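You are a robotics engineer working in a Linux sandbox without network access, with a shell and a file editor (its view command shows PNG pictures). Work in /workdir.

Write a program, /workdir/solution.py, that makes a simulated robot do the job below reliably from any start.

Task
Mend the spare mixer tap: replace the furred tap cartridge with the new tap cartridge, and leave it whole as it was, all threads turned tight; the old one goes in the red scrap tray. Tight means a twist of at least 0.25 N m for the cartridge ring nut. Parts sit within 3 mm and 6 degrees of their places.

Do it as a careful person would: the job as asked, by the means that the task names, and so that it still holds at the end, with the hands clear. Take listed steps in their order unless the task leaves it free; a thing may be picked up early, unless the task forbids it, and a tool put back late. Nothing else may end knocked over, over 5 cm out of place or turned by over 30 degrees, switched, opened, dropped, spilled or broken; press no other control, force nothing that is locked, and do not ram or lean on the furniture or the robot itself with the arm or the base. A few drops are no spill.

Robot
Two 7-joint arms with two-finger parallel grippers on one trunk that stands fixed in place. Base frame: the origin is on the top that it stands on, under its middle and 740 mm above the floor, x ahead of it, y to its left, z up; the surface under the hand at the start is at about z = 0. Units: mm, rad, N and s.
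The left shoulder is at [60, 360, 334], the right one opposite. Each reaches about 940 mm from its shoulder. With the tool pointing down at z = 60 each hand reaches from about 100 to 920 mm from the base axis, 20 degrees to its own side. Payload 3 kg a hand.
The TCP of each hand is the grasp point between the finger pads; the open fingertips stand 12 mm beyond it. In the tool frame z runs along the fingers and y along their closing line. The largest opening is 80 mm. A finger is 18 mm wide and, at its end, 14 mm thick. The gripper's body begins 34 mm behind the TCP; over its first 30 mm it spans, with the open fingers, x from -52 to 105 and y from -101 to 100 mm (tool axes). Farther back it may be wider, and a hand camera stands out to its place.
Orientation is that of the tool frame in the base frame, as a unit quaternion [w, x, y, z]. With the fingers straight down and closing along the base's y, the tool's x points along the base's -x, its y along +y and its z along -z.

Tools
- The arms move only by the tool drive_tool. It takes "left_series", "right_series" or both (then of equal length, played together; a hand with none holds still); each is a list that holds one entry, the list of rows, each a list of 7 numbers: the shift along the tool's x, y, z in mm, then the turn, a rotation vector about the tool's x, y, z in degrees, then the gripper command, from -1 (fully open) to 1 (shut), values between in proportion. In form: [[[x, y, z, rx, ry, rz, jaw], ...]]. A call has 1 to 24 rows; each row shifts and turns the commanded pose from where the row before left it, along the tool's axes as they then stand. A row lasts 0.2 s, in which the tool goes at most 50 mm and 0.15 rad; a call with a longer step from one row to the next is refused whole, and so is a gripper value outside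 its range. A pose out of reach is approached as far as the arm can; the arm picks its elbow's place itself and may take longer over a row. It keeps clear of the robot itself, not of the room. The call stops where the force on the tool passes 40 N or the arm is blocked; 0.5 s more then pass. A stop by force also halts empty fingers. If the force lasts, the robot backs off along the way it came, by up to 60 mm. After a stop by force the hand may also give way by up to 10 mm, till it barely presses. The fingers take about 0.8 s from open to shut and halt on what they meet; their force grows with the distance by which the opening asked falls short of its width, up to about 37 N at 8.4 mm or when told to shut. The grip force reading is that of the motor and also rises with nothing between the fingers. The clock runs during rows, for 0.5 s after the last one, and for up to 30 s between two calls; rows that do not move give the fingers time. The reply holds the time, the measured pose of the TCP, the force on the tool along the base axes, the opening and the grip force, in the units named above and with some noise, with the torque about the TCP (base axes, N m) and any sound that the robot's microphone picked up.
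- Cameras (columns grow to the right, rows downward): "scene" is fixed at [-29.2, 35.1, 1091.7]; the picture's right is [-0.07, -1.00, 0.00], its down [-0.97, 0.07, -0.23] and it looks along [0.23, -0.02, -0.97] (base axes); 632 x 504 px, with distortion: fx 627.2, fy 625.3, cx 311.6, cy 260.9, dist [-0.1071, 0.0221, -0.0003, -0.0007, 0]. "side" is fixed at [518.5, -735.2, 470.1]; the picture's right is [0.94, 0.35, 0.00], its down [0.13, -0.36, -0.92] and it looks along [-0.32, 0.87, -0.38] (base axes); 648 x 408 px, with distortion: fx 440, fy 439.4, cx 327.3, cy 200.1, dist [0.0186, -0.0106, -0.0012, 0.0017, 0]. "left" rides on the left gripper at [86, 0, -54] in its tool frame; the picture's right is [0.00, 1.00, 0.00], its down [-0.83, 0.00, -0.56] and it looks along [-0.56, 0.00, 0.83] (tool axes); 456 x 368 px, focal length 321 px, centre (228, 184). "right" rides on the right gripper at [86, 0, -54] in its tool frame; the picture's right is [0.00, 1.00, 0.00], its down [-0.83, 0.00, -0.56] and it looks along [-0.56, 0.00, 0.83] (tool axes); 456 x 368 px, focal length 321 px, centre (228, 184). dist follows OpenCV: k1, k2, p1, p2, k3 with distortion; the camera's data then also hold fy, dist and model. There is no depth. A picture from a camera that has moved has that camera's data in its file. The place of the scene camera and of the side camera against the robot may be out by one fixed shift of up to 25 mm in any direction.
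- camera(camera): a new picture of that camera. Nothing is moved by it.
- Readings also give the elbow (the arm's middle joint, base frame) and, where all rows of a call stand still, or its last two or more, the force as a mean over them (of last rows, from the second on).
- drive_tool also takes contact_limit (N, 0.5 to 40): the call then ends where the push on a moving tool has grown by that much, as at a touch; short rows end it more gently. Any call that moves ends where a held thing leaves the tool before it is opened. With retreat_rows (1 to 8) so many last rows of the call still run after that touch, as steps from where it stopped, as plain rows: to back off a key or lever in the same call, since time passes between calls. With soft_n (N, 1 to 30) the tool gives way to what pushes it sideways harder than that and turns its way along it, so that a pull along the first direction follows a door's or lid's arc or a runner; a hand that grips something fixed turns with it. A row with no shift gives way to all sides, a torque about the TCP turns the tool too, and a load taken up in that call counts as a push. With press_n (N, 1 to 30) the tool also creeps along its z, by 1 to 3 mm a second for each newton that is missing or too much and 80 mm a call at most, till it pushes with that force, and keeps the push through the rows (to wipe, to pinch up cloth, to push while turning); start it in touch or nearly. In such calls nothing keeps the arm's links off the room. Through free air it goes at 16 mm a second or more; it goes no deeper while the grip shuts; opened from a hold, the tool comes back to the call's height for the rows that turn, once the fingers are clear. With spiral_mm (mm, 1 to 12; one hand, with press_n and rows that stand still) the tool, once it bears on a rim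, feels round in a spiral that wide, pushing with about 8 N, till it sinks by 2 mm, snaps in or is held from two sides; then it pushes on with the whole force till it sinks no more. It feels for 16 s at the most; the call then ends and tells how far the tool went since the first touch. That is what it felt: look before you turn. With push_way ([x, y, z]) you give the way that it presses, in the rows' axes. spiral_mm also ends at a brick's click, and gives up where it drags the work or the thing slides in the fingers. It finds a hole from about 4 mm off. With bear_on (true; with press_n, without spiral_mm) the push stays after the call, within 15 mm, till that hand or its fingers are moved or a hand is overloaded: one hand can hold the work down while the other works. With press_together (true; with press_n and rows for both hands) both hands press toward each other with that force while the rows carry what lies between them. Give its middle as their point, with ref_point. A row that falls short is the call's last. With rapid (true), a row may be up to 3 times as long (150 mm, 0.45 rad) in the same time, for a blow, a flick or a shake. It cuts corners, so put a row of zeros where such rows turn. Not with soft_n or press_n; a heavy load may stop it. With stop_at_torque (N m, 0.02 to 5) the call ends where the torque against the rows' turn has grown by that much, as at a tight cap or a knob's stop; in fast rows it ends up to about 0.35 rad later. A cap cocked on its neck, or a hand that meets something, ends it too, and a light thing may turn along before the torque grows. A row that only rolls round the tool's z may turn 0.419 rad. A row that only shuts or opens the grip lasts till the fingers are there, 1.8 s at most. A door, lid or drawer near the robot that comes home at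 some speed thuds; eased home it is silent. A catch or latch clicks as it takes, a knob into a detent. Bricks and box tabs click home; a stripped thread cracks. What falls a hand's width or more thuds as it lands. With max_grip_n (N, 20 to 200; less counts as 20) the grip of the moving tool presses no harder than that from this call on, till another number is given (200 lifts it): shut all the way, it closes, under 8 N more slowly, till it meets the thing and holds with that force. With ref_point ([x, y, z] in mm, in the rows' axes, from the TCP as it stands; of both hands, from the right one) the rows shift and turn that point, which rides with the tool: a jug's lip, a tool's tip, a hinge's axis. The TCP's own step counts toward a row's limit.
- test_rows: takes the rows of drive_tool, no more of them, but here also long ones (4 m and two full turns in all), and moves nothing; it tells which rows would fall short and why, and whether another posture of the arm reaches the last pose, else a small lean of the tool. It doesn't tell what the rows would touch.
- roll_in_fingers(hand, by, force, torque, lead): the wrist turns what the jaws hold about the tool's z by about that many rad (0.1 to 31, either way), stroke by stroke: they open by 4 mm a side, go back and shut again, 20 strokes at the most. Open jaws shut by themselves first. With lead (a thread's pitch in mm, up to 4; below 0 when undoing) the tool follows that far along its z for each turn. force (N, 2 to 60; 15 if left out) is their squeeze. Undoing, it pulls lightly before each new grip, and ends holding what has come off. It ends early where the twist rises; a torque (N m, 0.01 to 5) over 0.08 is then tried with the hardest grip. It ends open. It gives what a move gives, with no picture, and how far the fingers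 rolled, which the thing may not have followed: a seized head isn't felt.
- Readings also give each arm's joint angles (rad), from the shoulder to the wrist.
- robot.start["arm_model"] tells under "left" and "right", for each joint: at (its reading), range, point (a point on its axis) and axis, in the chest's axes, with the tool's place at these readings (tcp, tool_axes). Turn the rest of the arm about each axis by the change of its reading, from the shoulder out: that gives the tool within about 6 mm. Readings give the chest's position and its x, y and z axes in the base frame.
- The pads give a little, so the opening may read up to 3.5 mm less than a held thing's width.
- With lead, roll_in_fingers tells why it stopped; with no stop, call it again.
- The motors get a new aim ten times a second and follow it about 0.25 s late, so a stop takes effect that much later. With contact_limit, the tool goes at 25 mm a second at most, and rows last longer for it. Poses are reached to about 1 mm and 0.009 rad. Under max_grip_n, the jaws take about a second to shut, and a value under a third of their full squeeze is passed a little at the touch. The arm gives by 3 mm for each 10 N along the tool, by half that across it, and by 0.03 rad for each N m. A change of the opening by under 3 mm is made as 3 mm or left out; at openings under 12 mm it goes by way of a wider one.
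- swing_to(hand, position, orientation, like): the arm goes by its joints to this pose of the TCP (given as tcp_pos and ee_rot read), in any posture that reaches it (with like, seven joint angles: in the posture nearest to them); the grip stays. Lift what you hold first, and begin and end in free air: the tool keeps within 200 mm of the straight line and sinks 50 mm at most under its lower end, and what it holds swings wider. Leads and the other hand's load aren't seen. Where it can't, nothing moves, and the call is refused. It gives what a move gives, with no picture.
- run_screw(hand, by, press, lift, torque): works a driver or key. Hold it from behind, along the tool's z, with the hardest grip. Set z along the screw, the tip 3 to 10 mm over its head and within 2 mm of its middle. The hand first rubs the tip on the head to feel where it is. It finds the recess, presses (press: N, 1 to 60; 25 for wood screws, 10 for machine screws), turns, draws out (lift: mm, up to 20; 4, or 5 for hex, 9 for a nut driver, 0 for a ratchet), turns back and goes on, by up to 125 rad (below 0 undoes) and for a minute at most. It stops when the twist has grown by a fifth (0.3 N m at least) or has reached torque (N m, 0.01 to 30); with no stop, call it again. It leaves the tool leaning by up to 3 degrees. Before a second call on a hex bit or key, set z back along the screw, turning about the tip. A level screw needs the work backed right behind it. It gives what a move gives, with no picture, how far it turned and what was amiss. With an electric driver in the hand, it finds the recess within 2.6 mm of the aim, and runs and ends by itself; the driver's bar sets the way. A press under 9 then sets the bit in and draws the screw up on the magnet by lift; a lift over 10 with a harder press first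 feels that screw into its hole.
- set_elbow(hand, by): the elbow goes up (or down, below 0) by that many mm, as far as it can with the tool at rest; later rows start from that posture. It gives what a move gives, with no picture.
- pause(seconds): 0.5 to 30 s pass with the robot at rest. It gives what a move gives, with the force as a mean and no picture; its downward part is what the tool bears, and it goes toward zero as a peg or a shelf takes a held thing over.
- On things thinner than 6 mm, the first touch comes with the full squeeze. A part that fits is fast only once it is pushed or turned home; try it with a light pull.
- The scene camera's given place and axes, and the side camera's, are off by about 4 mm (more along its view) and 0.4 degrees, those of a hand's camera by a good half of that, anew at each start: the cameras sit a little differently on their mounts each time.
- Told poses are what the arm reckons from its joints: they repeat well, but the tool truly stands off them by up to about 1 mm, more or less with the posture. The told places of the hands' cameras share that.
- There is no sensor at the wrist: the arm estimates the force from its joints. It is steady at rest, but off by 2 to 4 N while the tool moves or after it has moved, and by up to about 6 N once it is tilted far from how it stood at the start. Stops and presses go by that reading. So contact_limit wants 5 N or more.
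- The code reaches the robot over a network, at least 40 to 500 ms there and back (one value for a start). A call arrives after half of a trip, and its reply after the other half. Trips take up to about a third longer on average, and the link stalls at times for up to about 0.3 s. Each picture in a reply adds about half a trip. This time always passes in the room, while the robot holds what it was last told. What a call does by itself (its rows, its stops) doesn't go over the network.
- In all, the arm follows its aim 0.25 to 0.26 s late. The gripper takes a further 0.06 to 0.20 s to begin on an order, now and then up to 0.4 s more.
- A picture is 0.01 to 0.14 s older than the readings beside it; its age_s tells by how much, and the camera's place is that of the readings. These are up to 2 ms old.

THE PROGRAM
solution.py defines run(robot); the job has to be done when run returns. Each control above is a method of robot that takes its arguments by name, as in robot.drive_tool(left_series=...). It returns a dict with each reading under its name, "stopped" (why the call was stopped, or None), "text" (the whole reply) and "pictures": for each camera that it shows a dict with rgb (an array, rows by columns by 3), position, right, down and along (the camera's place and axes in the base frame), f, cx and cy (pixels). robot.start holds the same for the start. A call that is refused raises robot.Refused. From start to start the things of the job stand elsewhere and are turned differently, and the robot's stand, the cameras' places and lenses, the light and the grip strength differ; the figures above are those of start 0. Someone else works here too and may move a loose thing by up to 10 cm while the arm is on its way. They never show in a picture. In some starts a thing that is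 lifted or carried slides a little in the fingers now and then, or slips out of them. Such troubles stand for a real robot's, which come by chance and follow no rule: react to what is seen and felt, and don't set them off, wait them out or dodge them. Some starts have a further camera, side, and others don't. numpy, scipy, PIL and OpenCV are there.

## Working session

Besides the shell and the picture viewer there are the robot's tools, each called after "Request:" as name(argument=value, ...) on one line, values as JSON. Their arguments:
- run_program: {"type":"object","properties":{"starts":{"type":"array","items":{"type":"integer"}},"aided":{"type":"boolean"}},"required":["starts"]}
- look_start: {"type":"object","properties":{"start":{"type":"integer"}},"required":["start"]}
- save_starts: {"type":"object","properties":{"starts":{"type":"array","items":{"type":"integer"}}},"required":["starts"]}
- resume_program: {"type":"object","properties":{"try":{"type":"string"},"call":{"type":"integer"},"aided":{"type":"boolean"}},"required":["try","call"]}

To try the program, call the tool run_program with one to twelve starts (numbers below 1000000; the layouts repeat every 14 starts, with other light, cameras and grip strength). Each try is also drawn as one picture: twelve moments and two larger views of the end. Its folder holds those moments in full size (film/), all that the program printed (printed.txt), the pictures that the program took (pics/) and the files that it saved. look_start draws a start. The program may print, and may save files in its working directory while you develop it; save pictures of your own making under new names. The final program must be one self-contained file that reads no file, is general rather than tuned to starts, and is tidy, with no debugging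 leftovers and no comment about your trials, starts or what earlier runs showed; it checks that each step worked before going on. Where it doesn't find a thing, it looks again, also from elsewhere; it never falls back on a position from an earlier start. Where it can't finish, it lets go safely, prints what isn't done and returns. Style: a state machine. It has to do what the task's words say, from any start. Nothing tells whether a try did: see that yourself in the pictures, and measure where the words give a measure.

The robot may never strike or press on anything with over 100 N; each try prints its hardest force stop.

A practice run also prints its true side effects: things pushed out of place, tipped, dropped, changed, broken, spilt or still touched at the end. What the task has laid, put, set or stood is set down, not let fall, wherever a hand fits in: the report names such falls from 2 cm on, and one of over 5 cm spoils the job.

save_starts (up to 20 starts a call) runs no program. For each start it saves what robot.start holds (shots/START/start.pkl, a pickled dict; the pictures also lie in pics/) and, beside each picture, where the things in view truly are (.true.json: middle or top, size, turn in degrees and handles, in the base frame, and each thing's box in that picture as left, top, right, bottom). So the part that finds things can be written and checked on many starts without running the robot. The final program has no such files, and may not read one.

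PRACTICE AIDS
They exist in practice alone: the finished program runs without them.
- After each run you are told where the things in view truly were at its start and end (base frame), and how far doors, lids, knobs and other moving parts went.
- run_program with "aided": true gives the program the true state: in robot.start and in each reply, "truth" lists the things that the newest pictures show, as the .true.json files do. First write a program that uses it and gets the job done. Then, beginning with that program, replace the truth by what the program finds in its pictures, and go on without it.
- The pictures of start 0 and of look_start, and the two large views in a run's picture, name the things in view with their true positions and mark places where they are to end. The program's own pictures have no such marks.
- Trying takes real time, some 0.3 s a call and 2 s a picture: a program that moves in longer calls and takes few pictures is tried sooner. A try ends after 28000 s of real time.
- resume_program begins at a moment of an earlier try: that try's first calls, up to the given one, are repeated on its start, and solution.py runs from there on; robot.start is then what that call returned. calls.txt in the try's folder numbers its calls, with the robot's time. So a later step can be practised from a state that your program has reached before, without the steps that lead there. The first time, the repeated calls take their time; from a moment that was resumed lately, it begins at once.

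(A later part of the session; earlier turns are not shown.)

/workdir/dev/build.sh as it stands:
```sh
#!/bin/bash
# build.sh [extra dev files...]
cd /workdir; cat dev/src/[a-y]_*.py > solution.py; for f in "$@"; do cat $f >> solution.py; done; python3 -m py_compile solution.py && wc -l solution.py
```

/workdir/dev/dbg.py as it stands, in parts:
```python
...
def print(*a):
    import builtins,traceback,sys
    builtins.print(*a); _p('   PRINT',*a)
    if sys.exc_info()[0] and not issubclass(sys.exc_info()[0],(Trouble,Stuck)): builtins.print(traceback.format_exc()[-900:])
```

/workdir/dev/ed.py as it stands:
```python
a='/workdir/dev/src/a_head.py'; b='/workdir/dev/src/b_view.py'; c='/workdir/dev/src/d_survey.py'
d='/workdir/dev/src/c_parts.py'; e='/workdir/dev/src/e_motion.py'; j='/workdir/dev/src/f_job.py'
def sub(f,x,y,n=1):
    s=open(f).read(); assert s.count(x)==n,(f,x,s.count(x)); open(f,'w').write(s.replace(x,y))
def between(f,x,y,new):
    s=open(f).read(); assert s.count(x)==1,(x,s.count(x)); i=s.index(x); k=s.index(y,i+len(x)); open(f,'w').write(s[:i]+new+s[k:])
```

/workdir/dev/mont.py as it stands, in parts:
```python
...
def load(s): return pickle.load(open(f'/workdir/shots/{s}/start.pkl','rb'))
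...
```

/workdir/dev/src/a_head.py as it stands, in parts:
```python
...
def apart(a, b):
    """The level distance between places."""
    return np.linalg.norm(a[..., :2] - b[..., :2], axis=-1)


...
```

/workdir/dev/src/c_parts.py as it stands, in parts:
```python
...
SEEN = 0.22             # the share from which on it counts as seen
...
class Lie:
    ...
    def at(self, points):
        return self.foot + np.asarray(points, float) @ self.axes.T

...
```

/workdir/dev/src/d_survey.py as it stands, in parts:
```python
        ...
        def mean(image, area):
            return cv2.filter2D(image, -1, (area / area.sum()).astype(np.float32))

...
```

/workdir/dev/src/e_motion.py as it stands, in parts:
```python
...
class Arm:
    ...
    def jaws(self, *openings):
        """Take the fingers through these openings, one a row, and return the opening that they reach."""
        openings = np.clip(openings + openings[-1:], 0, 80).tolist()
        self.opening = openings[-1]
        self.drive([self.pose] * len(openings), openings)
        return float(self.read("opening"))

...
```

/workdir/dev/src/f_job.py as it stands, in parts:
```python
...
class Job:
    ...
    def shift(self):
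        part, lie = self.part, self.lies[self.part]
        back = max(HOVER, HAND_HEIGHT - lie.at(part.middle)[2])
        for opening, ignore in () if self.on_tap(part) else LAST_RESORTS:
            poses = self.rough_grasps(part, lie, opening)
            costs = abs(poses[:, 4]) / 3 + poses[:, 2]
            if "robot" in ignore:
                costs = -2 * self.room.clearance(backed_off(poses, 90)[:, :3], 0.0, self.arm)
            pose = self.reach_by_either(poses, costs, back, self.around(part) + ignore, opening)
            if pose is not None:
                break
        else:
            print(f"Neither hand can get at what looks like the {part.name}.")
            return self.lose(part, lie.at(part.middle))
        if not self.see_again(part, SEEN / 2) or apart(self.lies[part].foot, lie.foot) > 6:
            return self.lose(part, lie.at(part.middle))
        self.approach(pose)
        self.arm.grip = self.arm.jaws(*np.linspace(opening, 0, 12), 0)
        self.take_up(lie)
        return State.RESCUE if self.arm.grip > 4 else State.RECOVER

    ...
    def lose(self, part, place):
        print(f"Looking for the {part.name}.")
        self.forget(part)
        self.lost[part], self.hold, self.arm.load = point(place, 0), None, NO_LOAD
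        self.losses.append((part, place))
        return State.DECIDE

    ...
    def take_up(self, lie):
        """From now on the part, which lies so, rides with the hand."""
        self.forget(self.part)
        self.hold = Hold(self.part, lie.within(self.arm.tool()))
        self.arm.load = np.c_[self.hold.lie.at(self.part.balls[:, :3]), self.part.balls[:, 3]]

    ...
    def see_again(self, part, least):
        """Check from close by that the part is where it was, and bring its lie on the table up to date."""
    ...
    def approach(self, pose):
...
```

```bash
cd /workdir; cat dev/src/c_parts.py
```

```text
# ------------------------------------------------------------------------------------ shapes

CHANCE = 0.15           # the share of its edges that a thing may seem to show where it is not
SEEN = 0.22             # the share from which on it counts as seen
GLIMPSED = 0.17         # the same for a thing that is seen from two sides
FLAT = (5, 5, 0, 0, 0, 5)       # leeways for a fit: on a level surface, and any way at all
FREE = (5, 5, 5, 9, 9, 9)
MOUNT_ERROR = np.array([2.0, 2.0, 2.0, 0.2, 0.2, 0.2])


class Lie:
    """How a thing lies: the middle of its foot, and its axes (front, side, own up) as columns."""

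    def __init__(self, foot, axes=np.eye(3)):
        self.foot, self.axes = np.array(foot, float), axes

    @classmethod
    def standing(cls, place, z=0.0, heading=0.0):
        return cls(point(place, z), np.stack([level(heading), level(heading + 90), UP], axis=1))

    @property
    def heading(self):
        return bearing(self.axes[:, 1]) - 90

    @property
    def tilt(self):
        return np.degrees(np.arccos(np.clip(self.axes[2, 2], -1, 1)))

    def at(self, points):
        return self.foot + np.asarray(points, float) @ self.axes.T

    @classmethod
    def of_tool(cls, pose):
        return cls(pose[:3], tool_axes(pose))

    def local(self, points):
        return (points - self.foot) @ self.axes

    def out_of(self, frame):
        """This lie, given within that frame, as it is outside of it."""
        return Lie(frame.at(self.foot), frame.axes @ self.axes)

    def within(self, frame):
        return Lie(frame.local(self.foot), frame.axes.T @ self.axes)

    def nudged(self, change):
        """Turned about the origin by the last three numbers, and shifted by the first three."""
        return self.out_of(Lie(change[:3], Rotation.from_rotvec(change[3:], degrees=True).as_matrix()))


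class Solid:
    """A profile of (radius, height) corners, swept round an upright axis or round a rectangle."""

    SPACING = 3.0

    def __init__(self, profile, half=(0.0, 0.0), ahead=0.0, slope=0.0):
        self.half, self.ahead, self.slope, self.base = np.array(half, float), ahead, slope, 0.0
        profile = np.array(profile, float)
        self.mask = np.zeros((600, 200), np.uint8)
        cv2.fillPoly(self.mask, [np.rint(4 * profile).astype(np.int32)], 1)
        self.mask = cv2.erode(self.mask, disc(2))

        arc = max(int(profile[:, 0].max() / 2.2), 5)
        track = []              # place, outward direction, turn and straight length of each piece of the sweep
        for quarter, corner in enumerate([(1, 1), (-1, 1), (-1, -1), (1, -1)]):
            corner, side = point(self.half * corner, 0), 2 * half[quarter % 2]
            track += [(corner, 90 * (quarter + (n + 0.5) / arc), 90 / arc, 0) for n in range(arc)]
            pieces = int(np.ceil(side / (1.5 * self.SPACING)))
            track += [(corner + side * (n + 0.5) / pieces * level(90 * quarter + 180), 90 * quarter + 90, 0,
                       side / pieces) for n in range(pieces)]
        runs = np.diff(profile, axis=0)
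        normals = unit(runs[:, ::-1] * [1, -1])
        edges = []              # place, run, the normals on either side, and whether it is a crease
        for place, angle, turn, straight in track:
            def swept(flat, aside=0.0):
                return flat[0] * level(angle + aside) + flat[1] * UP

            for corner, before, after in zip(profile[1:], normals, normals[1:]):
                run = (straight + corner[0] * np.radians(turn)) * level(angle + 90)
                edges.append((place + swept(corner), run, swept(before), swept(after), before @ after < 0.75))
            for corner, run, normal in zip(profile, runs, normals) if turn else ():
                pieces = int(np.ceil(np.linalg.norm(run) / self.SPACING)) * (normal[0] > 0.2)
                edges += [(place + swept(corner + run * (n + 0.5) / pieces), swept(run) / pieces,
                           swept(normal, -turn / 2), swept(normal, turn / 2), False) for n in range(pieces)]
        self.places, self.runs, self.before, self.after, self.crease = map(np.array, zip(*edges))
        for vectors in (self.places, self.runs):
            vectors[:, 2] += slope * vectors[:, 0]
        self.places[:, 0] += ahead

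    def lifted(self, height):
        solid = copy(self)
        solid.places, solid.base = self.places + height * UP, height
        return solid

    def holds(self, points):
        x, y, z = points[..., 0] - self.ahead, points[..., 1], points[..., 2] - self.base
        radius = np.hypot(np.maximum(abs(x) - self.half[0], 0), np.maximum(abs(y) - self.half[1], 0))
        cells = np.rint(4 * np.array([z - self.slope * x, radius])).astype(int)
        return self.mask[np.clip(cells[0], 0, 599), np.clip(cells[1], 0, 199)] & (cells[0] > 1)


class Outline:
    """The edges that a thing made of these solids shows in a view, when it lies so."""

    def __init__(self, solids, lie, view):
        eye, places, runs = lie.local(view.origin), [], []
        for solid in solids:
            before, after = (np.array([solid.before, solid.after]) * (eye - solid.places)).sum(axis=2) > 0
            shown = (before != after) | (solid.crease & before)
            places.append(solid.places[shown])
            runs.append(solid.runs[shown])
        places, runs = np.vstack(places), np.vstack(runs)
        rays = places + np.geomspace(1, 140, 32)[:, None, None] * unit(eye - places)
        pixels = view.project(lie.at(places))
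        shown = ~np.any([solid.holds(rays) for solid in solids], axis=(0, 1))
        shown &= ((pixels > 2) & (pixels < np.array(view.rgb.shape[1::-1]) - 3)).all(axis=1)
        run = (view.project(lie.at(places + runs)) - pixels)[shown] @ [1, 1j] + 1e-9
        spots = pixels[shown] @ [1, 1j]
        gaps = (spots[:, None] - spots) * abs(run) / run
        crowd = ((abs(gaps.real) <= abs(run) / 2) & (abs(gaps.imag) < 2)).sum(axis=1)
        self.view, self.places = view, places[shown]
        self.lengths, self.across = abs(run) / crowd, -np.conj(run) / run

    def found(self, points, blurred=False):
        """How well the picture shows each piece of edge, if the pieces are at these points."""
        return (self.view.sample(self.view.edges[blurred], points) * self.across).real

    def match(self, points, blurred=False):
        return self.found(points, blurred) @ self.lengths

    def gain(self, lie):
        """The pixels of edge that the picture shows, beyond what it would by chance."""
        return self.match(lie.at(self.places)) - CHANCE * self.lengths.sum()

    def share(self, lie):
        """The share of the edges that the picture shows, among those of the direction that does worst."""
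        weights = self.lengths * (1 + (self.across * np.exp(0.25j * np.pi * np.arange(8))[:, None]).real) ** 2
        points = lie.at(self.places)
        return (weights @ self.found(points) / (weights @ self.view.sample(self.view.kept, points) + 20)).min()


class Fit(NamedTuple):
    """A lie, the pixels of edge that speak for it, and the share of its edges in the view that shows it worst."""
    lie: Lie
    gain: float
    share: float


def best_of(fits):
    return max(fits, key=lambda found: found.gain * max(found.share, 0.01))


def polish(values, outlines_at, cost):
    """Minimise a cost on the blurred edges and then on the fine ones, with the outlines renewed in between."""
    for blurred in (True, False, False):
        outlines = outlines_at(values)
        values = optimize.minimize(cost, values, (outlines, blurred), method="L-BFGS-B",
                                   options={"eps": 0.02, "maxiter": 25}).x
    return values, outlines


def fit(solids, lie, views, leeway, frame=None):
    """Bring the lie into line with the pictures, within the leeway for its shift and turn along the frame's axes."""
    frame, leeway = frame or Lie(lie.at(solids[0].places.mean(axis=0))), np.array(leeway, float)
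    start, free = lie.within(frame), leeway > 0

    def moved(values):
        change = np.zeros(6)
        change[free] = values
        return start.nudged(change).out_of(frame)

    def cost(values, outlines, blurred):
        lie = moved(values)
        return 3 * ((values / leeway[free]) ** 2).sum() - sum(o.match(lie.at(o.places), blurred) for o in outlines)

    values, outlines = polish(np.zeros(free.sum()), lambda x: [Outline(solids, moved(x), view) for view in views], cost)
    lie = moved(values)
    gain = sum(outline.gain(lie) for outline in outlines) - 3 * ((values / leeway[free]) ** 2).sum()
    return Fit(lie, gain, min(outline.share(lie) for outline in outlines))


def search(solids, lies, view, span, leeway):
    """Try each of these lies at level shifts within the span; fit the likeliest, and return the best fit."""
    steps = np.linspace(-span, span, int(span / 1.25) + 1)
    shifts = np.array([(x, y, 0) for x, y in product(steps, steps)])
    likely = []
    for lie in lies:
        outline = Outline(solids, lie, view)
        gains = outline.match(lie.at(outline.places) + shifts[:, None], True) - CHANCE / 2 * outline.lengths.sum()
        likely.append((gains.max(), Lie(lie.foot + shifts[gains.argmax()], lie.axes)))
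    likely.sort(key=lambda item: -item[0])
    return best_of(fit(solids, lie, [view], leeway) for _, lie in likely[:6])


def calibrate(solids, lie, views):
    """From views all round a standing thing, find both where it stands and the error of the camera's mount."""
    def placed(values):
        for view in views:
            view.correct(values[3:])
        return Lie.standing(lie.foot[:2] + values[:2], 0.0, lie.heading + values[2])

    def cost(values, outlines, blurred):
        lie = placed(values)
        return 10 * ((values[3:] / MOUNT_ERROR) ** 2).sum() - sum(o.match(lie.at(o.places), blurred) for o in outlines)

    values, _ = polish(np.zeros(9), lambda x: [Outline(solids, placed(x), view) for view in views], cost)
    return placed(values), values[3:]


# ------------------------------------------------------------------------------------- parts

class Part:
    """A round part. Its heights count from its foot."""

    def __init__(self, name, solids, seat, grips, balls, tipping, falls):
        self.name, self.solids = name, solids
        self.seat = seat                            # the height of its foot when it is home in the tap
        self.grips = grips                          # heights at which the TCP may hold it, with its width there
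        self.grip, self.width = grips[0]
        self.balls = np.array(balls, float)         # x, y, z, radius: they enclose it
        self.tipping = tipping                      # the tilt up to which it falls back on its foot
        self.falls = falls                          # how else it may rest: roll, dip, headings worth trying
        self.middle = self.balls[0, :3]
        self.skin = np.vstack([solid.places for solid in solids])

    def lowest(self, lie):
        return lie.at(self.skin)[:, 2].min()

    def rests(self, place, z):
        """The ways in which it may rest at a place, on a level surface at height z."""
        for roll, dip, headings in [(0, 0, 48 if len(self.solids) > 1 else 1)] + self.falls:
            for heading in np.arange(headings) * 360 / headings:
                lie = Lie((0, 0, 0), Rotation.from_euler("xyz", [roll, dip, heading], degrees=True).as_matrix())
                yield Lie(point(place - lie.at(self.middle), z - self.lowest(lie)), lie.axes)


TAP = [Solid([(0, 18), (26.8, 18), (23.2, 22), (23.2, 78.2), (20.5, 78.2), (20.5, 94.5), (19, 94.5),
              (19, 61), (0, 61)]),
       Solid([(0, 0), (1, 0), (1, 6.5), (0, 6.5)], half=(77.9, 57.7)),
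       Solid([(0, 6.5), (11.9, 6.5), (11.9, 13), (10.7, 16.1), (8.1, 17.9), (0, 18)], half=(37.4, 33))]
CARTRIDGE = [(17.4, 34.3), (16.6, 35.1), (12, 35.1), (12, 47.8), (10.8, 49), (4.7, 49), (4.7, 66), (3.6, 67.5), (0, 68)]
LEVER = Part("lever",
             [Solid([(0, 0), (20.7, 0), (20.4, 22.4), (17.2, 24.8), (12, 26.8), (0, 27.5)]),
              Solid([(0, 22.5), (9.2, 22.5), (10.7, 24), (10.7, 25.3), (9.2, 26.8), (0, 26.8)],
                    half=(28.4, 0), ahead=49.1, slope=0.12)],
             seat=113.5, grips=[(14.3, 42.0), (4.0, 42.0)], tipping=42,
             falls=[(180, -3, 48), (90, 7, 48), (-90, 7, 48)],
             balls=[(0, 0, 14, 24), (38, 0, 24, 13), (58, 0, 26, 13), (78, 0, 28, 13)])
NUT = Part("ring nut",
           [Solid([(21.5, 13.5), (21.5, 0), (24.7, 0), (24.9, 11), (23.6, 16), (20.5, 20.5), (17, 24), (12.5, 24.5),
                   (12.5, 13.5), (21.5, 13.5), (21.5, 13)])],
           seat=84.0, grips=[(13.3, 50.0), (8.0, 50.0)], tipping=57, falls=[(180, 0, 1), (90, 0, 24)],
           balls=[(0, 0, 12, 27)])
OLD = Part("old cartridge", [Solid([(0, 0), (16.5, 0), (17.4, 1.1)] + CARTRIDGE)],
           seat=61.0, grips=[(50.3, 24.0), (52.8, 24.0), (20.0, 35.0)], tipping=28, falls=[(90, 0, 36)],
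           balls=[(0, 0, 18, 23), (0, 0, 54, 20)])
NEW = Part("new cartridge", [Solid([(0, 0), (16.5, 0), (17.3, 1.1), (17.3, 8.7), (17.4, 8.7)] + CARTRIDGE)],
           seat=OLD.seat, grips=OLD.grips, tipping=OLD.tipping, falls=OLD.falls, balls=OLD.balls)
MOUTH, STEM_TOP = 95.0, 129.0
THREAD_PITCH, THREAD_TURN = 1.5, 1080.0


def assembly(parts):
    """The tap with these parts in their places."""
    return TAP + [solid.lifted(part.seat) for part in parts for solid in part.solids]


def search_tap(view, place):
    """The best fit of the tap as it is before the job, standing near this place."""
    lies = [Lie.standing(place, 0, turn) for turn in range(0, 360, 6)]
    return search(assembly([LEVER, NUT, OLD]), lies, view, 36, FLAT)
```

```bash
cd /workdir/dev; cat > /tmp/x.py <<'EOF'
from ed import *
sub(j, '''        if not self.see_again(part, SEEN / 2) or apart(self.lies[part].foot, lie.foot) > 6:
            return self.lose(part, lie.at(part.middle))
        self.approach(pose)
        self.arm.grip = self.arm.jaws(*np.linspace(opening, 0, 12), 0)
        self.take_up(lie)
''', '''        if not self.see_again(part, SEEN / 2):
            return self.lose(part, lie.at(part.middle))
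        self.approach(pose + (self.lies[part].at(part.middle) - lie.at(part.middle)) @ np.eye(3, 5))
        self.arm.grip = self.arm.jaws(*np.linspace(opening, 0, 12), 0)
        self.take_up(self.lies[part])
''')
EOF
PYTHONPATH=. python3 /tmp/x.py && ./build.sh dev/log.py dev/dbg.py dev/state301.py; ls /workdir/runs | tail -5; tail -30 /workdir/runs/087*/printed.txt
```

```text
2101 solution.py
083_start310
083_start311
085_start301
086_start301
087_start301
Looking for the new cartridge.
Looking for the new cartridge.
Looking for the new cartridge.
Giving up: the new cartridge is nowhere to be found within reach.
Not done: the new cartridge is not fitted; the ring nut is not fitted; the lever is not fitted
```

Request:
resume_program(try="083_start301", call=245)

```text
start 301: the program ran to its end; ended at 1047 s after 280 calls; force stops 0; side effects: mixer cartridge is still touched; picture: runs/088_start301/film.png
truly, at the start (base frame, mm): new tap cartridge middle [103.0, 79.0, 34.0], turned 28.0 degrees; cartridge ring nut middle [260.0, 140.0, 96.0], turned -180.0 degrees; mixer lever middle [260.0, 174.0, 129.0], turned -180.0 degrees; scrap dish top [255.0, -360.0, 4.0], turned -90.0 degrees; leaflet middle [553.0, -47.0, 133.0], turned -87.0 degrees; hobby tool box lid middle [684.0, 490.0, 167.0], turned to -0.0 degrees (shut 0.0, open 105.0); third socket switch middle [809.0, -405.0, 287.0], turned to -7.0 degrees (shut -7.0, open 7.0); hobby tool box middle [685.0, 490.0, 62.0], turned -90.0 degrees
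truly, at the end (base frame, mm): new tap cartridge middle [106.0, 153.0, 57.0], turned 147.0 degrees; cartridge ring nut middle [343.0, -59.0, 13.0], turned 148.0 degrees; mixer lever middle [211.0, -21.0, 17.0], turned 67.0 degrees; furred tap cartridge middle [237.0, -360.0, 38.0], turned 106.0 degrees; scrap dish top [255.0, -360.0, 4.0], turned -90.0 degrees
truly, parts that move: hobby tool box lid turns from 0 (shut) to 105 (open) degrees: -0 at the start, -0 to -0 on the way, -0 at the end; third socket switch turns from -7 (shut) to 7 (open) degrees: -7 at the start, -7 to -7 on the way, -7 at the end; fourth socket switch turns from -7 (shut) to 7 (open) degrees: 7 at the start, 7 to 7 on the way, 7 at the end
rescue: the part has slipped
Looking for the new cartridge.
rescue: the part has slipped
Looking for the new cartridge.
search: the right arm was stopped: out of reach
rescue: the part has slipped
Looking for the new cartridge.
rescue: the part has slipped
Looking for the new cartridge.
Looking for the new cartridge.
```

```bash
cd /workdir/runs/088_start301; ls; cut -c1-220 dbg.txt | head -150
```

```text
calls.txt
dbg.txt
film
film.png
log.pkl
pics
printed.txt
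replay.pkl
solution.py
  1 pic scene ['_survey', 'run'] 
1 t444 FETCH new cartridge right
1 t444 SHIFT new cartridge right
  3 drive r t450 [ 454.4 -503.4  431.3] -20.0 -0.1 F[ 0.3  2.3 -1.3] Mz-0.02 o79.9 g0 q3 -0.0  
  4 drive r t451 [ 454.7 -502.6  430. ] -20.0 0.1 F[ 0.3  1.3 -0.7] Mz-0.1 o79.9 g0 q3 -0.0  
  5 swing r t452 [ 454.6 -504.1  430.3] -20.0 0.1 F[ 0.5  1.  -0.9] Mz-0.13 o79.9 g0 q3 -0.0  
  6 swing l t454 [ 69.1 813.  430.1] 89.0 -0.1 F[ 0.6 -1.7 -0.5] Mz-0.02 o79.9 g0 q3 -0.0  
  7 swing l t456 [304.7 701.  430.2] 54.1 0.2 F[-0.9 -2.6 -0.4] Mz-0.05 o79.9 g0 q3 -0.0  
  8 swing l t458 [454.  503.3 429.9] 20.0 0.2 F[-1.1 -1.9 -0.9] Mz0.03 o79.9 g0 q3 -0.0  
  9 drive l t460 [453.9 503.6 429.9] 20.0 0.2 F[-1.3 -1.9 -0.8] Mz0.02 o61.9 g0 q3 -0.0  
  10 test short ["row 12 (row 12: the arm would meet the robot's body; short by 62.0 mm and 0.0 rad; no clear posture reaches the last pose from here)"]
  11 test short ["row 12 (row 12: the arm would meet the robot's body; short by 62.0 mm and 0.0 rad; no clear posture reaches the last pose from here)"]
  12 test short ["row 12 (row 12: the arm would meet the robot's body; short by 62.0 mm and 0.0 rad; no clear posture reaches the last pose from here)"]
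  13 test short ["row 12 (row 12: the arm would meet the robot's body; short by 62.0 mm and 0.0 rad; no clear posture reaches the last pose from here)"]
  14 test short ["row 12 (row 12: the arm would meet the robot's body; short by 62.0 mm and 0.0 rad; no clear posture reaches the last pose from here)"]
  16 drive l t466 [383.  260.6 317.3] -172.3 -0.1 F[ 0.4 -1.1 -0.8] Mz0.02 o61.9 g0 q3 -0.2  
  17 drive l t470 [ 64.3 180.8  97. ] 89.5 40.0 F[ 0.1 -2.5 -0.1] Mz0.1 o61.9 g0 q3 0.1  
  18 drive l t471 [ 64.5 179.1  97.3] 90.3 40.0 F[-0.7 -2.2 -0.5] Mz0.02 o61.9 g0 q3 0.1  
  19 drive l t472 [ 64.3 179.4  96. ] 90.3 40.0 F[-0.5 -1.  -0.7] Mz0.05 o61.9 g0 q3 0.1  
  20 pic left ['see_again', 'g'] 
    20 see_again True new cartridge [ 50.3 217.1  17.3] h-213 t90 share 0.43
  21 drive l t476 [ 62.2 231.2  28.4] 90.2 40.0 F[ 0.2 -3.1 -0.8] Mz-0.01 o61.9 g0 q3 0.1  
  22 drive l t478 [ 61.4 230.8  29.1] 90.1 40.0 F[-0.6 -3.  -1.1] Mz0.02 o61.9 g0 q3 0.1  
  23 drive l t482 [ 63.  227.2  30.8] 88.9 39.9 F[ 5.2 -6.7  2.9] Mz-0.54 o38.8 g31 q3 0.1  
23 t482 RESCUE new cartridge left
  24 drive l t483 [ 61.7 215.6  48.3] 90.0 39.8 F[ 0.1 -2.  -1.3] Mz-0.04 o0.0 g20 q3 0.1 stopped in row 3 (left hand): the held thing left the tool;  
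   PRINT rescue: the part has slipped
24 t483 RECOVER new cartridge left
  25 drive l t484 [ 61.8 215.6  48.2] 90.0 39.9 F[-0.1 -1.9 -1.2] Mz-0.06 o0.0 g24 q3 0.1  
   PRINT Looking for the new cartridge.
  26 drive l t485 [ 61.8 215.6  48.2] 90.0 39.9 F[-0.1 -1.9 -1.2] Mz-0.07 o40.1 g0 q3 0.1  
  27 drive l t487 [ 61.3 197.1  71.3] 90.0 39.8 F[-0.5 -2.  -0.9] Mz-0.05 o40.1 g0 q3 0.1  
  28 drive l t489 [ 61.2 196.6 111.2] 90.0 39.9 F[-0.9 -2.3  0.3] Mz-0.13 o40.1 g0 q3 0.1  
28 t489 SEARCH new cartridge left
  30 drive l t495 [356.7 362.7 372.6] -81.5 17.9 F[-0.4 -2.3 -0.2] Mz0.06 o40.1 g0 q3 0.3  
  31 drive l t498 [453.5 504.4 429.8] 20.3 0.0 F[-0.7 -1.7 -1.6] Mz0.0 o40.1 g0 q3 0.8  
  32 set_e l t500 [453.9 504.  429.9] 20.0 0.1 F[-1.  -1.6  0.3] Mz0.14 o40.1 g0 q3 0.3  
  33 swing l t501 [454.7 503.6 429.5] 20.1 0.1 F[-0.6 -2.1 -1.2] Mz0.03 o40.1 g0 q3 -0.0  
  34 drive l t512 [306.2 700.1 429.8] 54.3 0.1 F[ 0.6 -1.8  0.4] Mz0.07 o40.1 g0 q3 -0.3  
  35 swing l t513 [306.6 700.1 430.1] 54.3 0.0 F[-0.3 -1.9  0.1] Mz-0.17 o40.1 g0 q3 -0.0  
  36 drive l t524 [ 74.3 811.5 430.1] 87.9 0.3 F[-0.8 -2.1 -0.8] Mz0.07 o40.1 g0 q3 -0.3  
  37 swing l t525 [ 74.5 811.4 429.9] 87.9 0.2 F[ 0.2 -2.  -1.5] Mz0.01 o40.1 g0 q3 -0.0  
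  38 drive l t538 [-201.1  774.7  429.5] 121.8 -0.2 F[-0.1 -1.3 -0.3] Mz0.05 o40.1 g0 q3 -0.3  
  39 swing l t539 [-201.5  774.4  430.2] 121.8 -0.2 F[-0.2 -1.3 -1. ] Mz0.1 o40.1 g0 q3 -0.1  
  40 drive r t540 [ 454.7 -503.9  430.3] -20.0 0.1 F[ 0.2 -1.  -0.7] Mz-0.01 o79.9 g0 q3 -0.0  
  42 drive r t545 [128.4 180.5 427.9] 150.1 -0.3 F[-0.4 -1.7  0.1] Mz-0.21 o79.9 g0 q3 0.7  
  43 drive r t548 [128.3 179.6 164.8] 150.0 -0.2 F[-0.7  0.5 -1. ] Mz-0.04 o79.9 g0 q3 0.7  
  44 set_e r t548 [128.7 179.6 165. ] 149.9 -0.2 F[-1.5  1.4 -1.2] Mz-0.03 o79.9 g0 q3 0.6  
  45 drive r t550 [127.7 180.5 167.6] 149.9 -0.2 F[-0.6  0.5 -1.9] Mz-0.04 o79.9 g0 q3 0.6  
  46 pic right ['look_at', 'search'] 
    46 guesses  [([60.0, 224.0, 17.0], 90), ([60.0, 224.0, 17.0], 90), ([-59.0, 100.0, 17.0], 90)] share 0.53
  47 drive r t553 [127.8 180.5 167.6] 149.9 -0.2 F[-0.6  0.6 -1.9] Mz-0.04 o79.9 g0 q3 0.6  
  48 test short ["row 10 (row 10: the arm would meet the robot's body; short by 4.0 mm and 0.052 rad; no clear posture reaches the last pose from here; it does with t
  49 test short ["row 10, 11 (row 10: the arm would meet the robot's body; short by 5.0 mm and 0.0 rad; no clear posture reaches the last pose from here; it does with
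  51 drive r t556 [ 63.1 217.6 167.9] 75.0 -0.3 F[-0.5  0.8 -0.7] Mz-0.03 o79.9 g0 q3 0.4  
  52 drive r t557 [ 63.2 217.5 107.5] 75.2 -0.3 F[-1.  -0.1 -0.4] Mz-0.04 o79.9 g0 q3 0.4  
  53 drive r t558 [ 63.2 217.3 107.9] 75.2 -0.3 F[-1.  -0.1 -0.4] Mz-0.03 o79.9 g0 q3 0.4  
  54 drive r t559 [ 63.2 217.3 107.8] 75.2 -0.3 F[-1.1 -0.1 -0.5] Mz-0.04 o79.9 g0 q3 0.4  
  55 pic right ['look_at', 'confirm'] 
    55 confirm  new cartridge [ 59.  224.8  17.3] h-224 t90 share 0.48
55 t559 FETCH new cartridge right
55 t559 SHIFT new cartridge right
  57 drive r t566 [ 456.7 -503.5  431.7] -20.0 -0.1 F[-1.   0.6 -1. ] Mz-0.09 o79.9 g0 q3 -0.4  
  58 drive r t567 [ 454.4 -503.5  430.6] -19.9 -0.1 F[-0.3  1.5 -1.1] Mz-0.08 o79.9 g0 q3 -0.4  
  59 swing r t568 [ 454.5 -503.9  430.1] -19.8 -0.1 F[0.8 1.5 0.4] Mz-0.14 o79.9 g0 q3 -0.0  
  60 swing l t570 [ 75.6 811.7 429.5] 88.2 -0.1 F[-1.  -1.1  0.3] Mz0.08 o40.1 g0 q3 -0.0  
  61 swing l t572 [306.9 699.7 430.5] 54.3 -0.2 F[-0.6 -1.6 -0.1] Mz0.12 o40.1 g0 q3 -0.0  
  62 swing l t574 [454.9 503.4 429.8] 19.9 -0.1 F[-1.4 -1.2 -0.9] Mz0.06 o40.1 g0 q3 -0.0  
  63 drive l t575 [454.7 503.7 429.8] 19.9 0.0 F[-1.4 -1.1 -1.1] Mz0.05 o61.9 g0 q3 -0.0  
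  65 drive l t581 [387.2 269.3 319.7] -167.4 -0.0 F[ 0.8 -0.4 -0.7] Mz0.15 o61.9 g0 q3 -0.2  
  66 drive l t584 [ 68.9 183.9  96.3] 89.9 40.1 F[-1.1 -2.2  0.7] Mz0.05 o61.9 g0 q3 0.0  
  67 pic left ['see_again', 'g'] 
    67 see_again True new cartridge [ 56.5 217.4  17.3] h-225 t90 share 0.36
  68 drive l t589 [ 66.9 231.7  29.8] 90.1 40.1 F[-1.2 -2.3 -0.5] Mz0.1 o61.9 g0 q3 0.3  
  69 drive l t590 [ 66.3 233.1  29.4] 89.9 39.8 F[-0.5 -1.2 -0.6] Mz-0.06 o61.9 g0 q3 0.5  
  70 drive l t594 [ 67.9 229.5  30.5] 89.5 39.9 F[ 4.2 -5.9  1.6] Mz-0.35 o37.7 g30 q3 0.5  
70 t594 RESCUE new cartridge left
  71 drive l t595 [ 66.3 215.5  50. ] 90.0 39.6 F[-0.7 -1.2 -0.1] Mz-0.09 o0.0 g22 q3 0.6 stopped in row 3 (left hand): the held thing left the tool;  
   PRINT rescue: the part has slipped
71 t595 RECOVER new cartridge left
  72 drive l t596 [ 66.3 215.6  49.8] 90.1 39.7 F[-0.7 -1.1 -0.1] Mz-0.09 o0.0 g22 q3 0.6  
   PRINT Looking for the new cartridge.
  73 drive l t597 [ 66.3 215.6  49.8] 90.1 39.7 F[-0.7 -1.1 -0.1] Mz-0.07 o40.1 g0 q3 0.6  
  74 drive l t599 [ 66.3 196.   73.7] 90.0 39.6 F[-1.  -1.7 -0.6] Mz-0.19 o40.1 g0 q3 0.6  
  75 drive l t601 [ 66.  196.6 112.3] 90.1 39.7 F[-0.6 -2.4 -1.3] Mz-0.22 o40.1 g0 q3 0.6  
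75 t601 SEARCH new cartridge left
  77 drive l t607 [359.3 363.2 373. ] -81.7 17.6 F[-0.8 -0.6  0.7] Mz0.07 o40.1 g0 q3 0.3  
  78 drive l t610 [455.8 503.7 429. ] 20.1 -0.1 F[-1.4 -1.8 -1.9] Mz0.21 o40.1 g0 q3 0.7  
  79 set_e l t611 [455.5 503.5 429.1] 19.9 -0.0 F[-1.  -2.5 -0.1] Mz0.05 o40.1 g0 q3 0.4  
  80 drive l t612 [455.3 503.4 430.1] 19.9 -0.0 F[-0.2 -2.2 -0.2] Mz-0.1 o40.1 g0 q3 0.4  
  81 swing l t614 [454.9 504.2 429.9] 20.0 -0.0 F[-0.3 -1.7 -0.5] Mz0.19 o40.1 g0 q3 -0.0  
  82 drive l t625 [305.7 700.  429.6] 53.9 -0.1 F[ 0.  -2.2 -0.8] Mz-0.02 o40.1 g0 q3 -0.3  
  83 swing l t626 [306.3 700.6 430.2] 53.9 -0.1 F[-0.6 -1.7  0.6] Mz0.02 o40.1 g0 q3 -0.0  
  84 drive l t637 [ 74.6 811.2 430.5] 88.1 0.1 F[ 0.6 -1.8 -0.3] Mz-0.05 o40.1 g0 q3 -0.3  
  85 swing l t638 [ 74.8 811.5 429.9] 88.1 -0.0 F[-0.7 -1.6 -0.4] Mz-0.03 o40.1 g0 q3 -0.0  
  86 drive l t650 [-201.6  774.6  430. ] 122.3 0.0 F[-0.3 -1.8  0. ] Mz-0.11 o40.1 g0 q3 -0.3  
  87 swing l t652 [-201.1  775.2  430.1] 122.3 0.0 F[ 0.3 -1.   0.5] Mz0.15 o40.1 g0 q3 -0.1  
  88 drive r t653 [ 454.6 -503.8  429.9] -19.8 -0.1 F[0.2 0.9 0.6] Mz-0.02 o79.9 g0 q3 -0.0  
  90 drive r t658 [117.3 162.3 429.1] 135.1 -0.1 F[ 1.1  0.8 -1.4] Mz-0.05 o79.9 g0 q3 0.7  
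  91 drive r t660 [116.6 161.  166.4] 135.1 -0.1 F[ 1.2  0.1 -1.2] Mz-0.05 o79.9 g0 q3 0.7  
  92 drive r t661 [119.4 163.6 167.8] 135.1 -0.1 F[ 0.7  0.1 -2.6] Mz0.03 o79.9 g0 q3 0.7  
  93 pic right ['look_at', 'search'] 
    93 guesses  [([65.0, 225.0, 17.0], 90), ([65.0, 225.0, 17.0], 90), ([-58.0, 118.0, 17.0], 90)] share 0.57
  94 drive r t665 [119.3 163.6 167.8] 135.1 -0.1 F[ 0.7  0.1 -2.5] Mz0.03 o79.9 g0 q3 0.7  
  95 test short ["row 10 (row 10: the arm would meet the robot's body; short by 4.0 mm and 0.052 rad; no clear posture reaches the last pose from here; it does with t
  96 test short ["row 10, 11 (row 10: the arm would meet the robot's body; short by 5.0 mm and 0.0 rad; no clear posture reaches the last pose from here; it does with
  97 test short ["row 10, 11 (row 10: the arm would meet the robot's body; short by 4.0 mm and 0.122 rad; no clear posture reaches the last pose from here; it does wi
  99 drive r t667 [ 68.2 219.6 168.1] 75.0 -0.2 F[ 1.3  1.1 -0.9] Mz0.06 o79.9 g0 q3 0.5  
  100 drive r t668 [ 68.1 219.3 107.8] 75.3 -0.3 F[0.  1.1 0.1] Mz0.01 o79.9 g0 q3 0.5  
  101 set_e r t670 [ 68.4 219.3 108. ] 75.3 -0.3 F[-1.   0.9  0.2] Mz0.01 o79.9 g0 q3 0.4  
  102 drive r t670 [ 68.4 219.3 108. ] 75.3 -0.3 F[-1.   0.9  0.2] Mz0.01 o79.9 g0 q3 0.4  ["right hand out of reach, approached as far as the arm can: row 1 (row 1: the arm would meet the robot's body; short by
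   PRINT search: the right arm was stopped: out of reach
102 t670 RECOVER new cartridge right
  103 drive r t671 [ 68.4 219.3 108. ] 75.3 -0.3 F[-1.   0.9  0.1] Mz0.01 o79.9 g0 q3 0.4  
  104 drive r t672 [ 68.4 219.3 108. ] 75.3 -0.3 F[-1.   0.9  0.2] Mz0.01 o79.9 g0 q3 0.4  
  105 drive r t674 [ 68.2 219.2 137.5] 75.3 -0.2 F[-0.2 -0.4 -2.3] Mz-0.09 o79.9 g0 q3 0.4  
  106 drive r t676 [ 68.8 219.1 172.6] 75.3 -0.2 F[ 0.  -0.4 -2.7] Mz-0.01 o79.9 g0 q3 0.5  ['right hand out of reach, approached as far as the arm can: row 6 (row 6: the arm would meet the other arm; short by 6.
106 t676 SEARCH new cartridge right
  107 drive r t677 [ 68.8 219.1 172.4] 75.3 -0.3 F[ 0.1 -0.5 -2.8] Mz-0.01 o79.9 g0 q3 0.5  
  109 drive r t679 [120.  163.  165.8] 135.0 0.2 F[ 0.3  0.4 -0.9] Mz-0.14 o79.9 g0 q3 0.6  
  110 drive r t680 [119.5 163.3 167.4] 134.7 0.1 F[ 1.6  0.  -1.5] Mz0.02 o79.9 g0 q3 0.6  
  111 pic right ['look_at', 'search'] 
    111 guesses  [([65.0, 225.0, 17.0], 90), ([65.0, 225.0, 17.0], 90)] share 0.55
  112 drive r t683 [119.4 163.3 167.4] 134.7 0.1 F[ 1.6 -0.  -1.4] Mz0.01 o79.9 g0 q3 0.6  
  114 drive r t684 [ 94.7 203.3 105. ] 120.0 15.0 F[ 1.   0.7 -0.4] Mz0.05 o79.9 g0 q3 0.6  
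  115 set_e r t686 [ 95.  203.1 104.5] 120.0 15.0 F[ 1.1  1.6 -1.1] Mz0.17 o79.9 g0 q3 0.4  
  116 pic right ['look_at', 'confirm'] 
    116 confirm  new cartridge [ 65.4 225.5  17.3] h-221 t90 share 0.53
116 t686 FETCH new cartridge right
116 t686 SHIFT new cartridge right
  118 drive r t692 [ 450.8 -504.4  430.1] -20.4 -0.2 F[-0.5  0.8 -0.3] Mz-0.02 o79.9 g0 q3 -0.1  
  119 drive r t693 [ 455.2 -503.   430.4] -19.8 0.3 F[-0.7  0.6 -2.5] Mz-0.06 o79.9 g0 q3 -0.1  
  120 swing r t694 [ 454.6 -503.8  430.2] -19.8 -0.1 F[ 0.1  0.6 -0.6] Mz0.04 o79.9 g0 q3 -0.0  
  121 swing l t696 [ 74.3 812.4 430. ] 88.1 0.2 F[-0.6 -1.5  0.1] Mz-0.02 o40.1 g0 q3 -0.0  
  122 swing l t698 [306.8 700.2 430.2] 54.3 -0.1 F[-0.1 -1.3 -1.1] Mz0.15 o40.1 g0 q3 -0.0  
  123 swing l t700 [454.8 503.7 430. ] 19.9 0.0 F[-0.6 -1.5 -0.8] Mz-0.04 o40.1 g0 q3 -0.0  
  124 drive l t702 [453.9 504.  430.2] 20.0 0.0 F[-0.7 -1.4 -1. ] Mz0.18 o61.9 g0 q3 -0.0  
  126 drive l t708 [384.5 274.3 315.1] -165.6 34.3 F[-0.6 -0.8 -0.1] Mz0.08 o61.9 g0 q3 -0.5  
  127 drive l t711 [ 88.6 187.3  96.4] 105.2 40.1 F[-1.3 -1.6 -1.4] Mz-0.06 o61.9 g0 q3 0.1  
  128 pic left ['see_again', 'g'] 
    128 see_again True new cartridge [ 64.9 218.3  17.3] h-221 t90 share 0.38
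  129 drive l t716 [ 74.2 233.3  28.7] 105.1 40.1 F[-0.7 -2.5 -0.4] Mz-0.09 o61.9 g0 q3 -0.4  
  130 drive l t717 [ 73.2 234.2  29.5] 105.1 40.2 F[-1.6 -2.2 -0.9] Mz-0.11 o61.9 g0 q3 -0.5  
  131 drive l t721 [ 73.6 233.5  29.9] 104.7 40.1 F[ 1.7 -3.7  0.7] Mz-0.13 o45.2 g30 q3 -0.5  
131 t721 RESCUE new cartridge left
  132 drive l t722 [ 76.5 221.   45.9] 104.7 39.9 F[-0.9 -2.3 -0.1] Mz-0.22 o0.0 g25 q3 -0.6 stopped in row 3 (left hand): the held thing left the tool;  
   PRINT rescue: the part has slipped
132 t722 RECOVER new cartridge left
  133 drive l t723 [ 76.6 221.   45.7] 104.7 39.9 F[-0.9 -2.5  0. ] Mz-0.25 o0.0 g25 q3 -0.6  
   PRINT Looking for the new cartridge.
```

View /workdir/runs/088_start301/film.png

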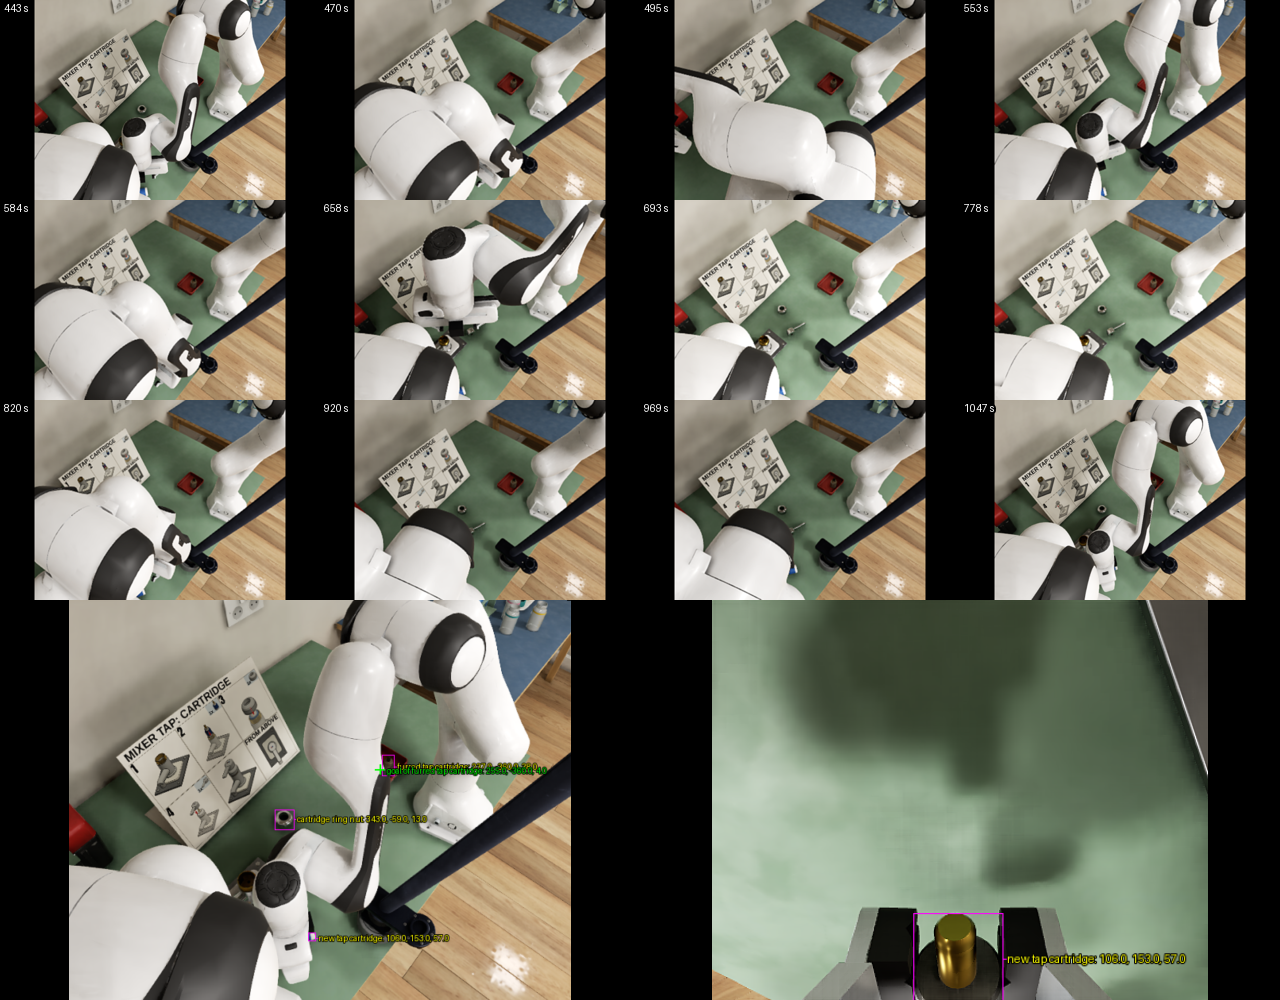

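```bash
cd /workdir/dev; cat > /tmp/x.py <<'EOF'
from ed import *
sub(j, '''        if not self.see_again(part, SEEN / 2):
            return self.lose(part, lie.at(part.middle))
        self.approach(pose + (self.lies[part].at(part.middle) - lie.at(part.middle)) @ np.eye(3, 5))
        self.arm.grip = self.arm.jaws(*np.linspace(opening, 0, 12), 0)
        self.take_up(self.lies[part])
''', '''        if not self.see_again(part, SEEN / 2) or apart(self.lies[part].at(part.middle), lie.at(part.middle)) > 12:
            return self.lose(part, lie.at(part.middle))
        self.approach(pose)
        self.arm.grip = self.arm.jaws(*np.linspace(opening, 0, 12), 0)
        self.take_up(lie)
''')
EOF
PYTHONPATH=. python3 /tmp/x.py && ./build.sh dev/log.py dev/dbg.py dev/state301.py
```

```text
2101 solution.py
```

Request:
resume_program(try="083_start301", call=245)

```text
start 301: the program ran to its end; ended at 579 s after 65 calls; force stops 0; side effects: mixer cartridge is still touched; picture: runs/089_start301/film.png
truly, at the start (base frame, mm): new tap cartridge middle [103.0, 79.0, 34.0], turned 28.0 degrees; cartridge ring nut middle [260.0, 140.0, 96.0], turned -180.0 degrees; mixer lever middle [260.0, 174.0, 129.0], turned -180.0 degrees; scrap dish top [255.0, -360.0, 4.0], turned -90.0 degrees; leaflet middle [553.0, -47.0, 133.0], turned -87.0 degrees; hobby tool box lid middle [684.0, 490.0, 167.0], turned to -0.0 degrees (shut 0.0, open 105.0); third socket switch middle [809.0, -405.0, 287.0], turned to -7.0 degrees (shut -7.0, open 7.0); hobby tool box middle [685.0, 490.0, 62.0], turned -90.0 degrees
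truly, at the end (base frame, mm): new tap cartridge middle [129.0, 152.0, 57.0], turned 143.0 degrees; cartridge ring nut middle [343.0, -59.0, 13.0], turned 148.0 degrees; mixer lever middle [211.0, -21.0, 17.0], turned 67.0 degrees; furred tap cartridge middle [237.0, -360.0, 38.0], turned 106.0 degrees; scrap dish top [255.0, -360.0, 4.0], turned -90.0 degrees
truly, parts that move: hobby tool box lid turns from 0 (shut) to 105 (open) degrees: -0 at the start, -0 to -0 on the way, -0 at the end; third socket switch turns from -7 (shut) to 7 (open) degrees: -7 at the start, -7 to -7 on the way, -7 at the end; fourth socket switch turns from -7 (shut) to 7 (open) degrees: 7 at the start, 7 to 7 on the way, 7 at the end
Looking for the new cartridge.
```

```bash
cd /workdir; cat > /tmp/ext.py <<'EOF'
import pickle,glob,os,numpy as np,cv2
R=[]
for d in sorted(glob.glob('shots/*'),key=lambda s:int(s.split('/')[-1])):
    n=int(d.split('/')[-1])
    if n<200 or n in(200,241,301,309): continue
    S=pickle.load(open(d+'/start.pkl','rb'))
    row={'n':n}
    for c in('scene','left','right'):
        im=S['pictures'][c]['rgb'][...,:3].astype(np.float32)
        g=im.mean(2)
        row[c+'_mean']=g.mean(); row[c+'_clip']=(im.max(2)>245).mean()
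        lap=cv2.Laplacian(g,cv2.CV_32F)
        row[c+'_noise']=np.median(abs(lap))/max(g.mean(),1)*100
        gm=np.hypot(cv2.Sobel(cv2.GaussianBlur(g,(0,0),.5),-1,1,0),cv2.Sobel(cv2.GaussianBlur(g,(0,0),.5),-1,0,1))
        g2=cv2.GaussianBlur(g,(0,0),2.0); gm2=np.hypot(cv2.Sobel(g2,-1,1,0),cv2.Sobel(g2,-1,0,1))
        row[c+'_sharp']=np.percentile(gm,99.5)/np.percentile(gm2,99.5)
        l=np.log(im+12); row[c+'_warm']=np.median(l[...,0]-l[...,2]); row[c+'_green']=np.median(l[...,1]-(l[...,0]+l[...,2])/2)
    R.append(row)
W=lambda r:'left' if r['n']%14 in(1,11) else 'right'
for k in('mean','clip','noise','sharp','warm','green'):
    for who in('scene','w'):
        f=lambda r:r[(W(r) if who=='w' else who)+'_'+k]
        s=sorted(R,key=f)
        print(who,k,'low',[(r['n'],round(float(f(r)),2)) for r in s[:3]],'med',round(float(f(s[len(s)//2])),2),'high',[(r['n'],round(float(f(r)),2)) for r in s[-3:]])
EOF
python3 /tmp/ext.py; cd dev; ./build.sh dev/log.py dev/dbg.py
```

```text
scene mean low [(280, 98.12), (250, 104.31), (220, 107.73)] med 137.91 high [(229, 168.24), (258, 172.21), (215, 172.3)]
w mean low [(225, 112.64), (286, 119.3), (272, 121.28)] med 153.65 high [(237, 183.53), (296, 183.59), (275, 197.78)]
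scene clip low [(208, 0.0), (248, 0.0), (250, 0.0)] med 0.05 high [(237, 0.25), (229, 0.29), (215, 0.31)]
w clip low [(215, 0.0), (217, 0.0), (224, 0.0)] med 0.01 high [(296, 0.34), (259, 0.36), (275, 0.47)]
scene noise low [(264, 1.07), (229, 1.39), (237, 1.39)] med 2.3 high [(268, 4.53), (223, 4.55), (280, 5.1)]
w noise low [(259, 0.73), (251, 1.03), (252, 1.14)] med 1.95 high [(254, 3.75), (225, 4.44), (205, 4.83)]
scene sharp low [(263, 2.03), (240, 2.04), (250, 2.05)] med 2.26 high [(252, 2.7), (239, 2.71), (223, 2.77)]
w sharp low [(295, 1.63), (202, 1.7), (207, 1.74)] med 2.49 high [(205, 3.02), (292, 3.07), (242, 3.09)]
scene warm low [(245, -0.03), (283, 0.0), (285, 0.0)] med 0.11 high [(294, 0.25), (211, 0.26), (224, 0.3)]
w warm low [(235, -0.11), (225, -0.08), (211, -0.05)] med 0.1 high [(215, 0.21), (213, 0.22), (218, 0.24)]
scene green low [(211, -0.0), (227, -0.0), (243, 0.0)] med 0.05 high [(226, 0.13), (249, 0.14), (245, 0.15)]
w green low [(246, 0.0), (240, 0.01), (234, 0.01)] med 0.03 high [(267, 0.16), (225, 0.17), (263, 0.19)]
2086 solution.py
```

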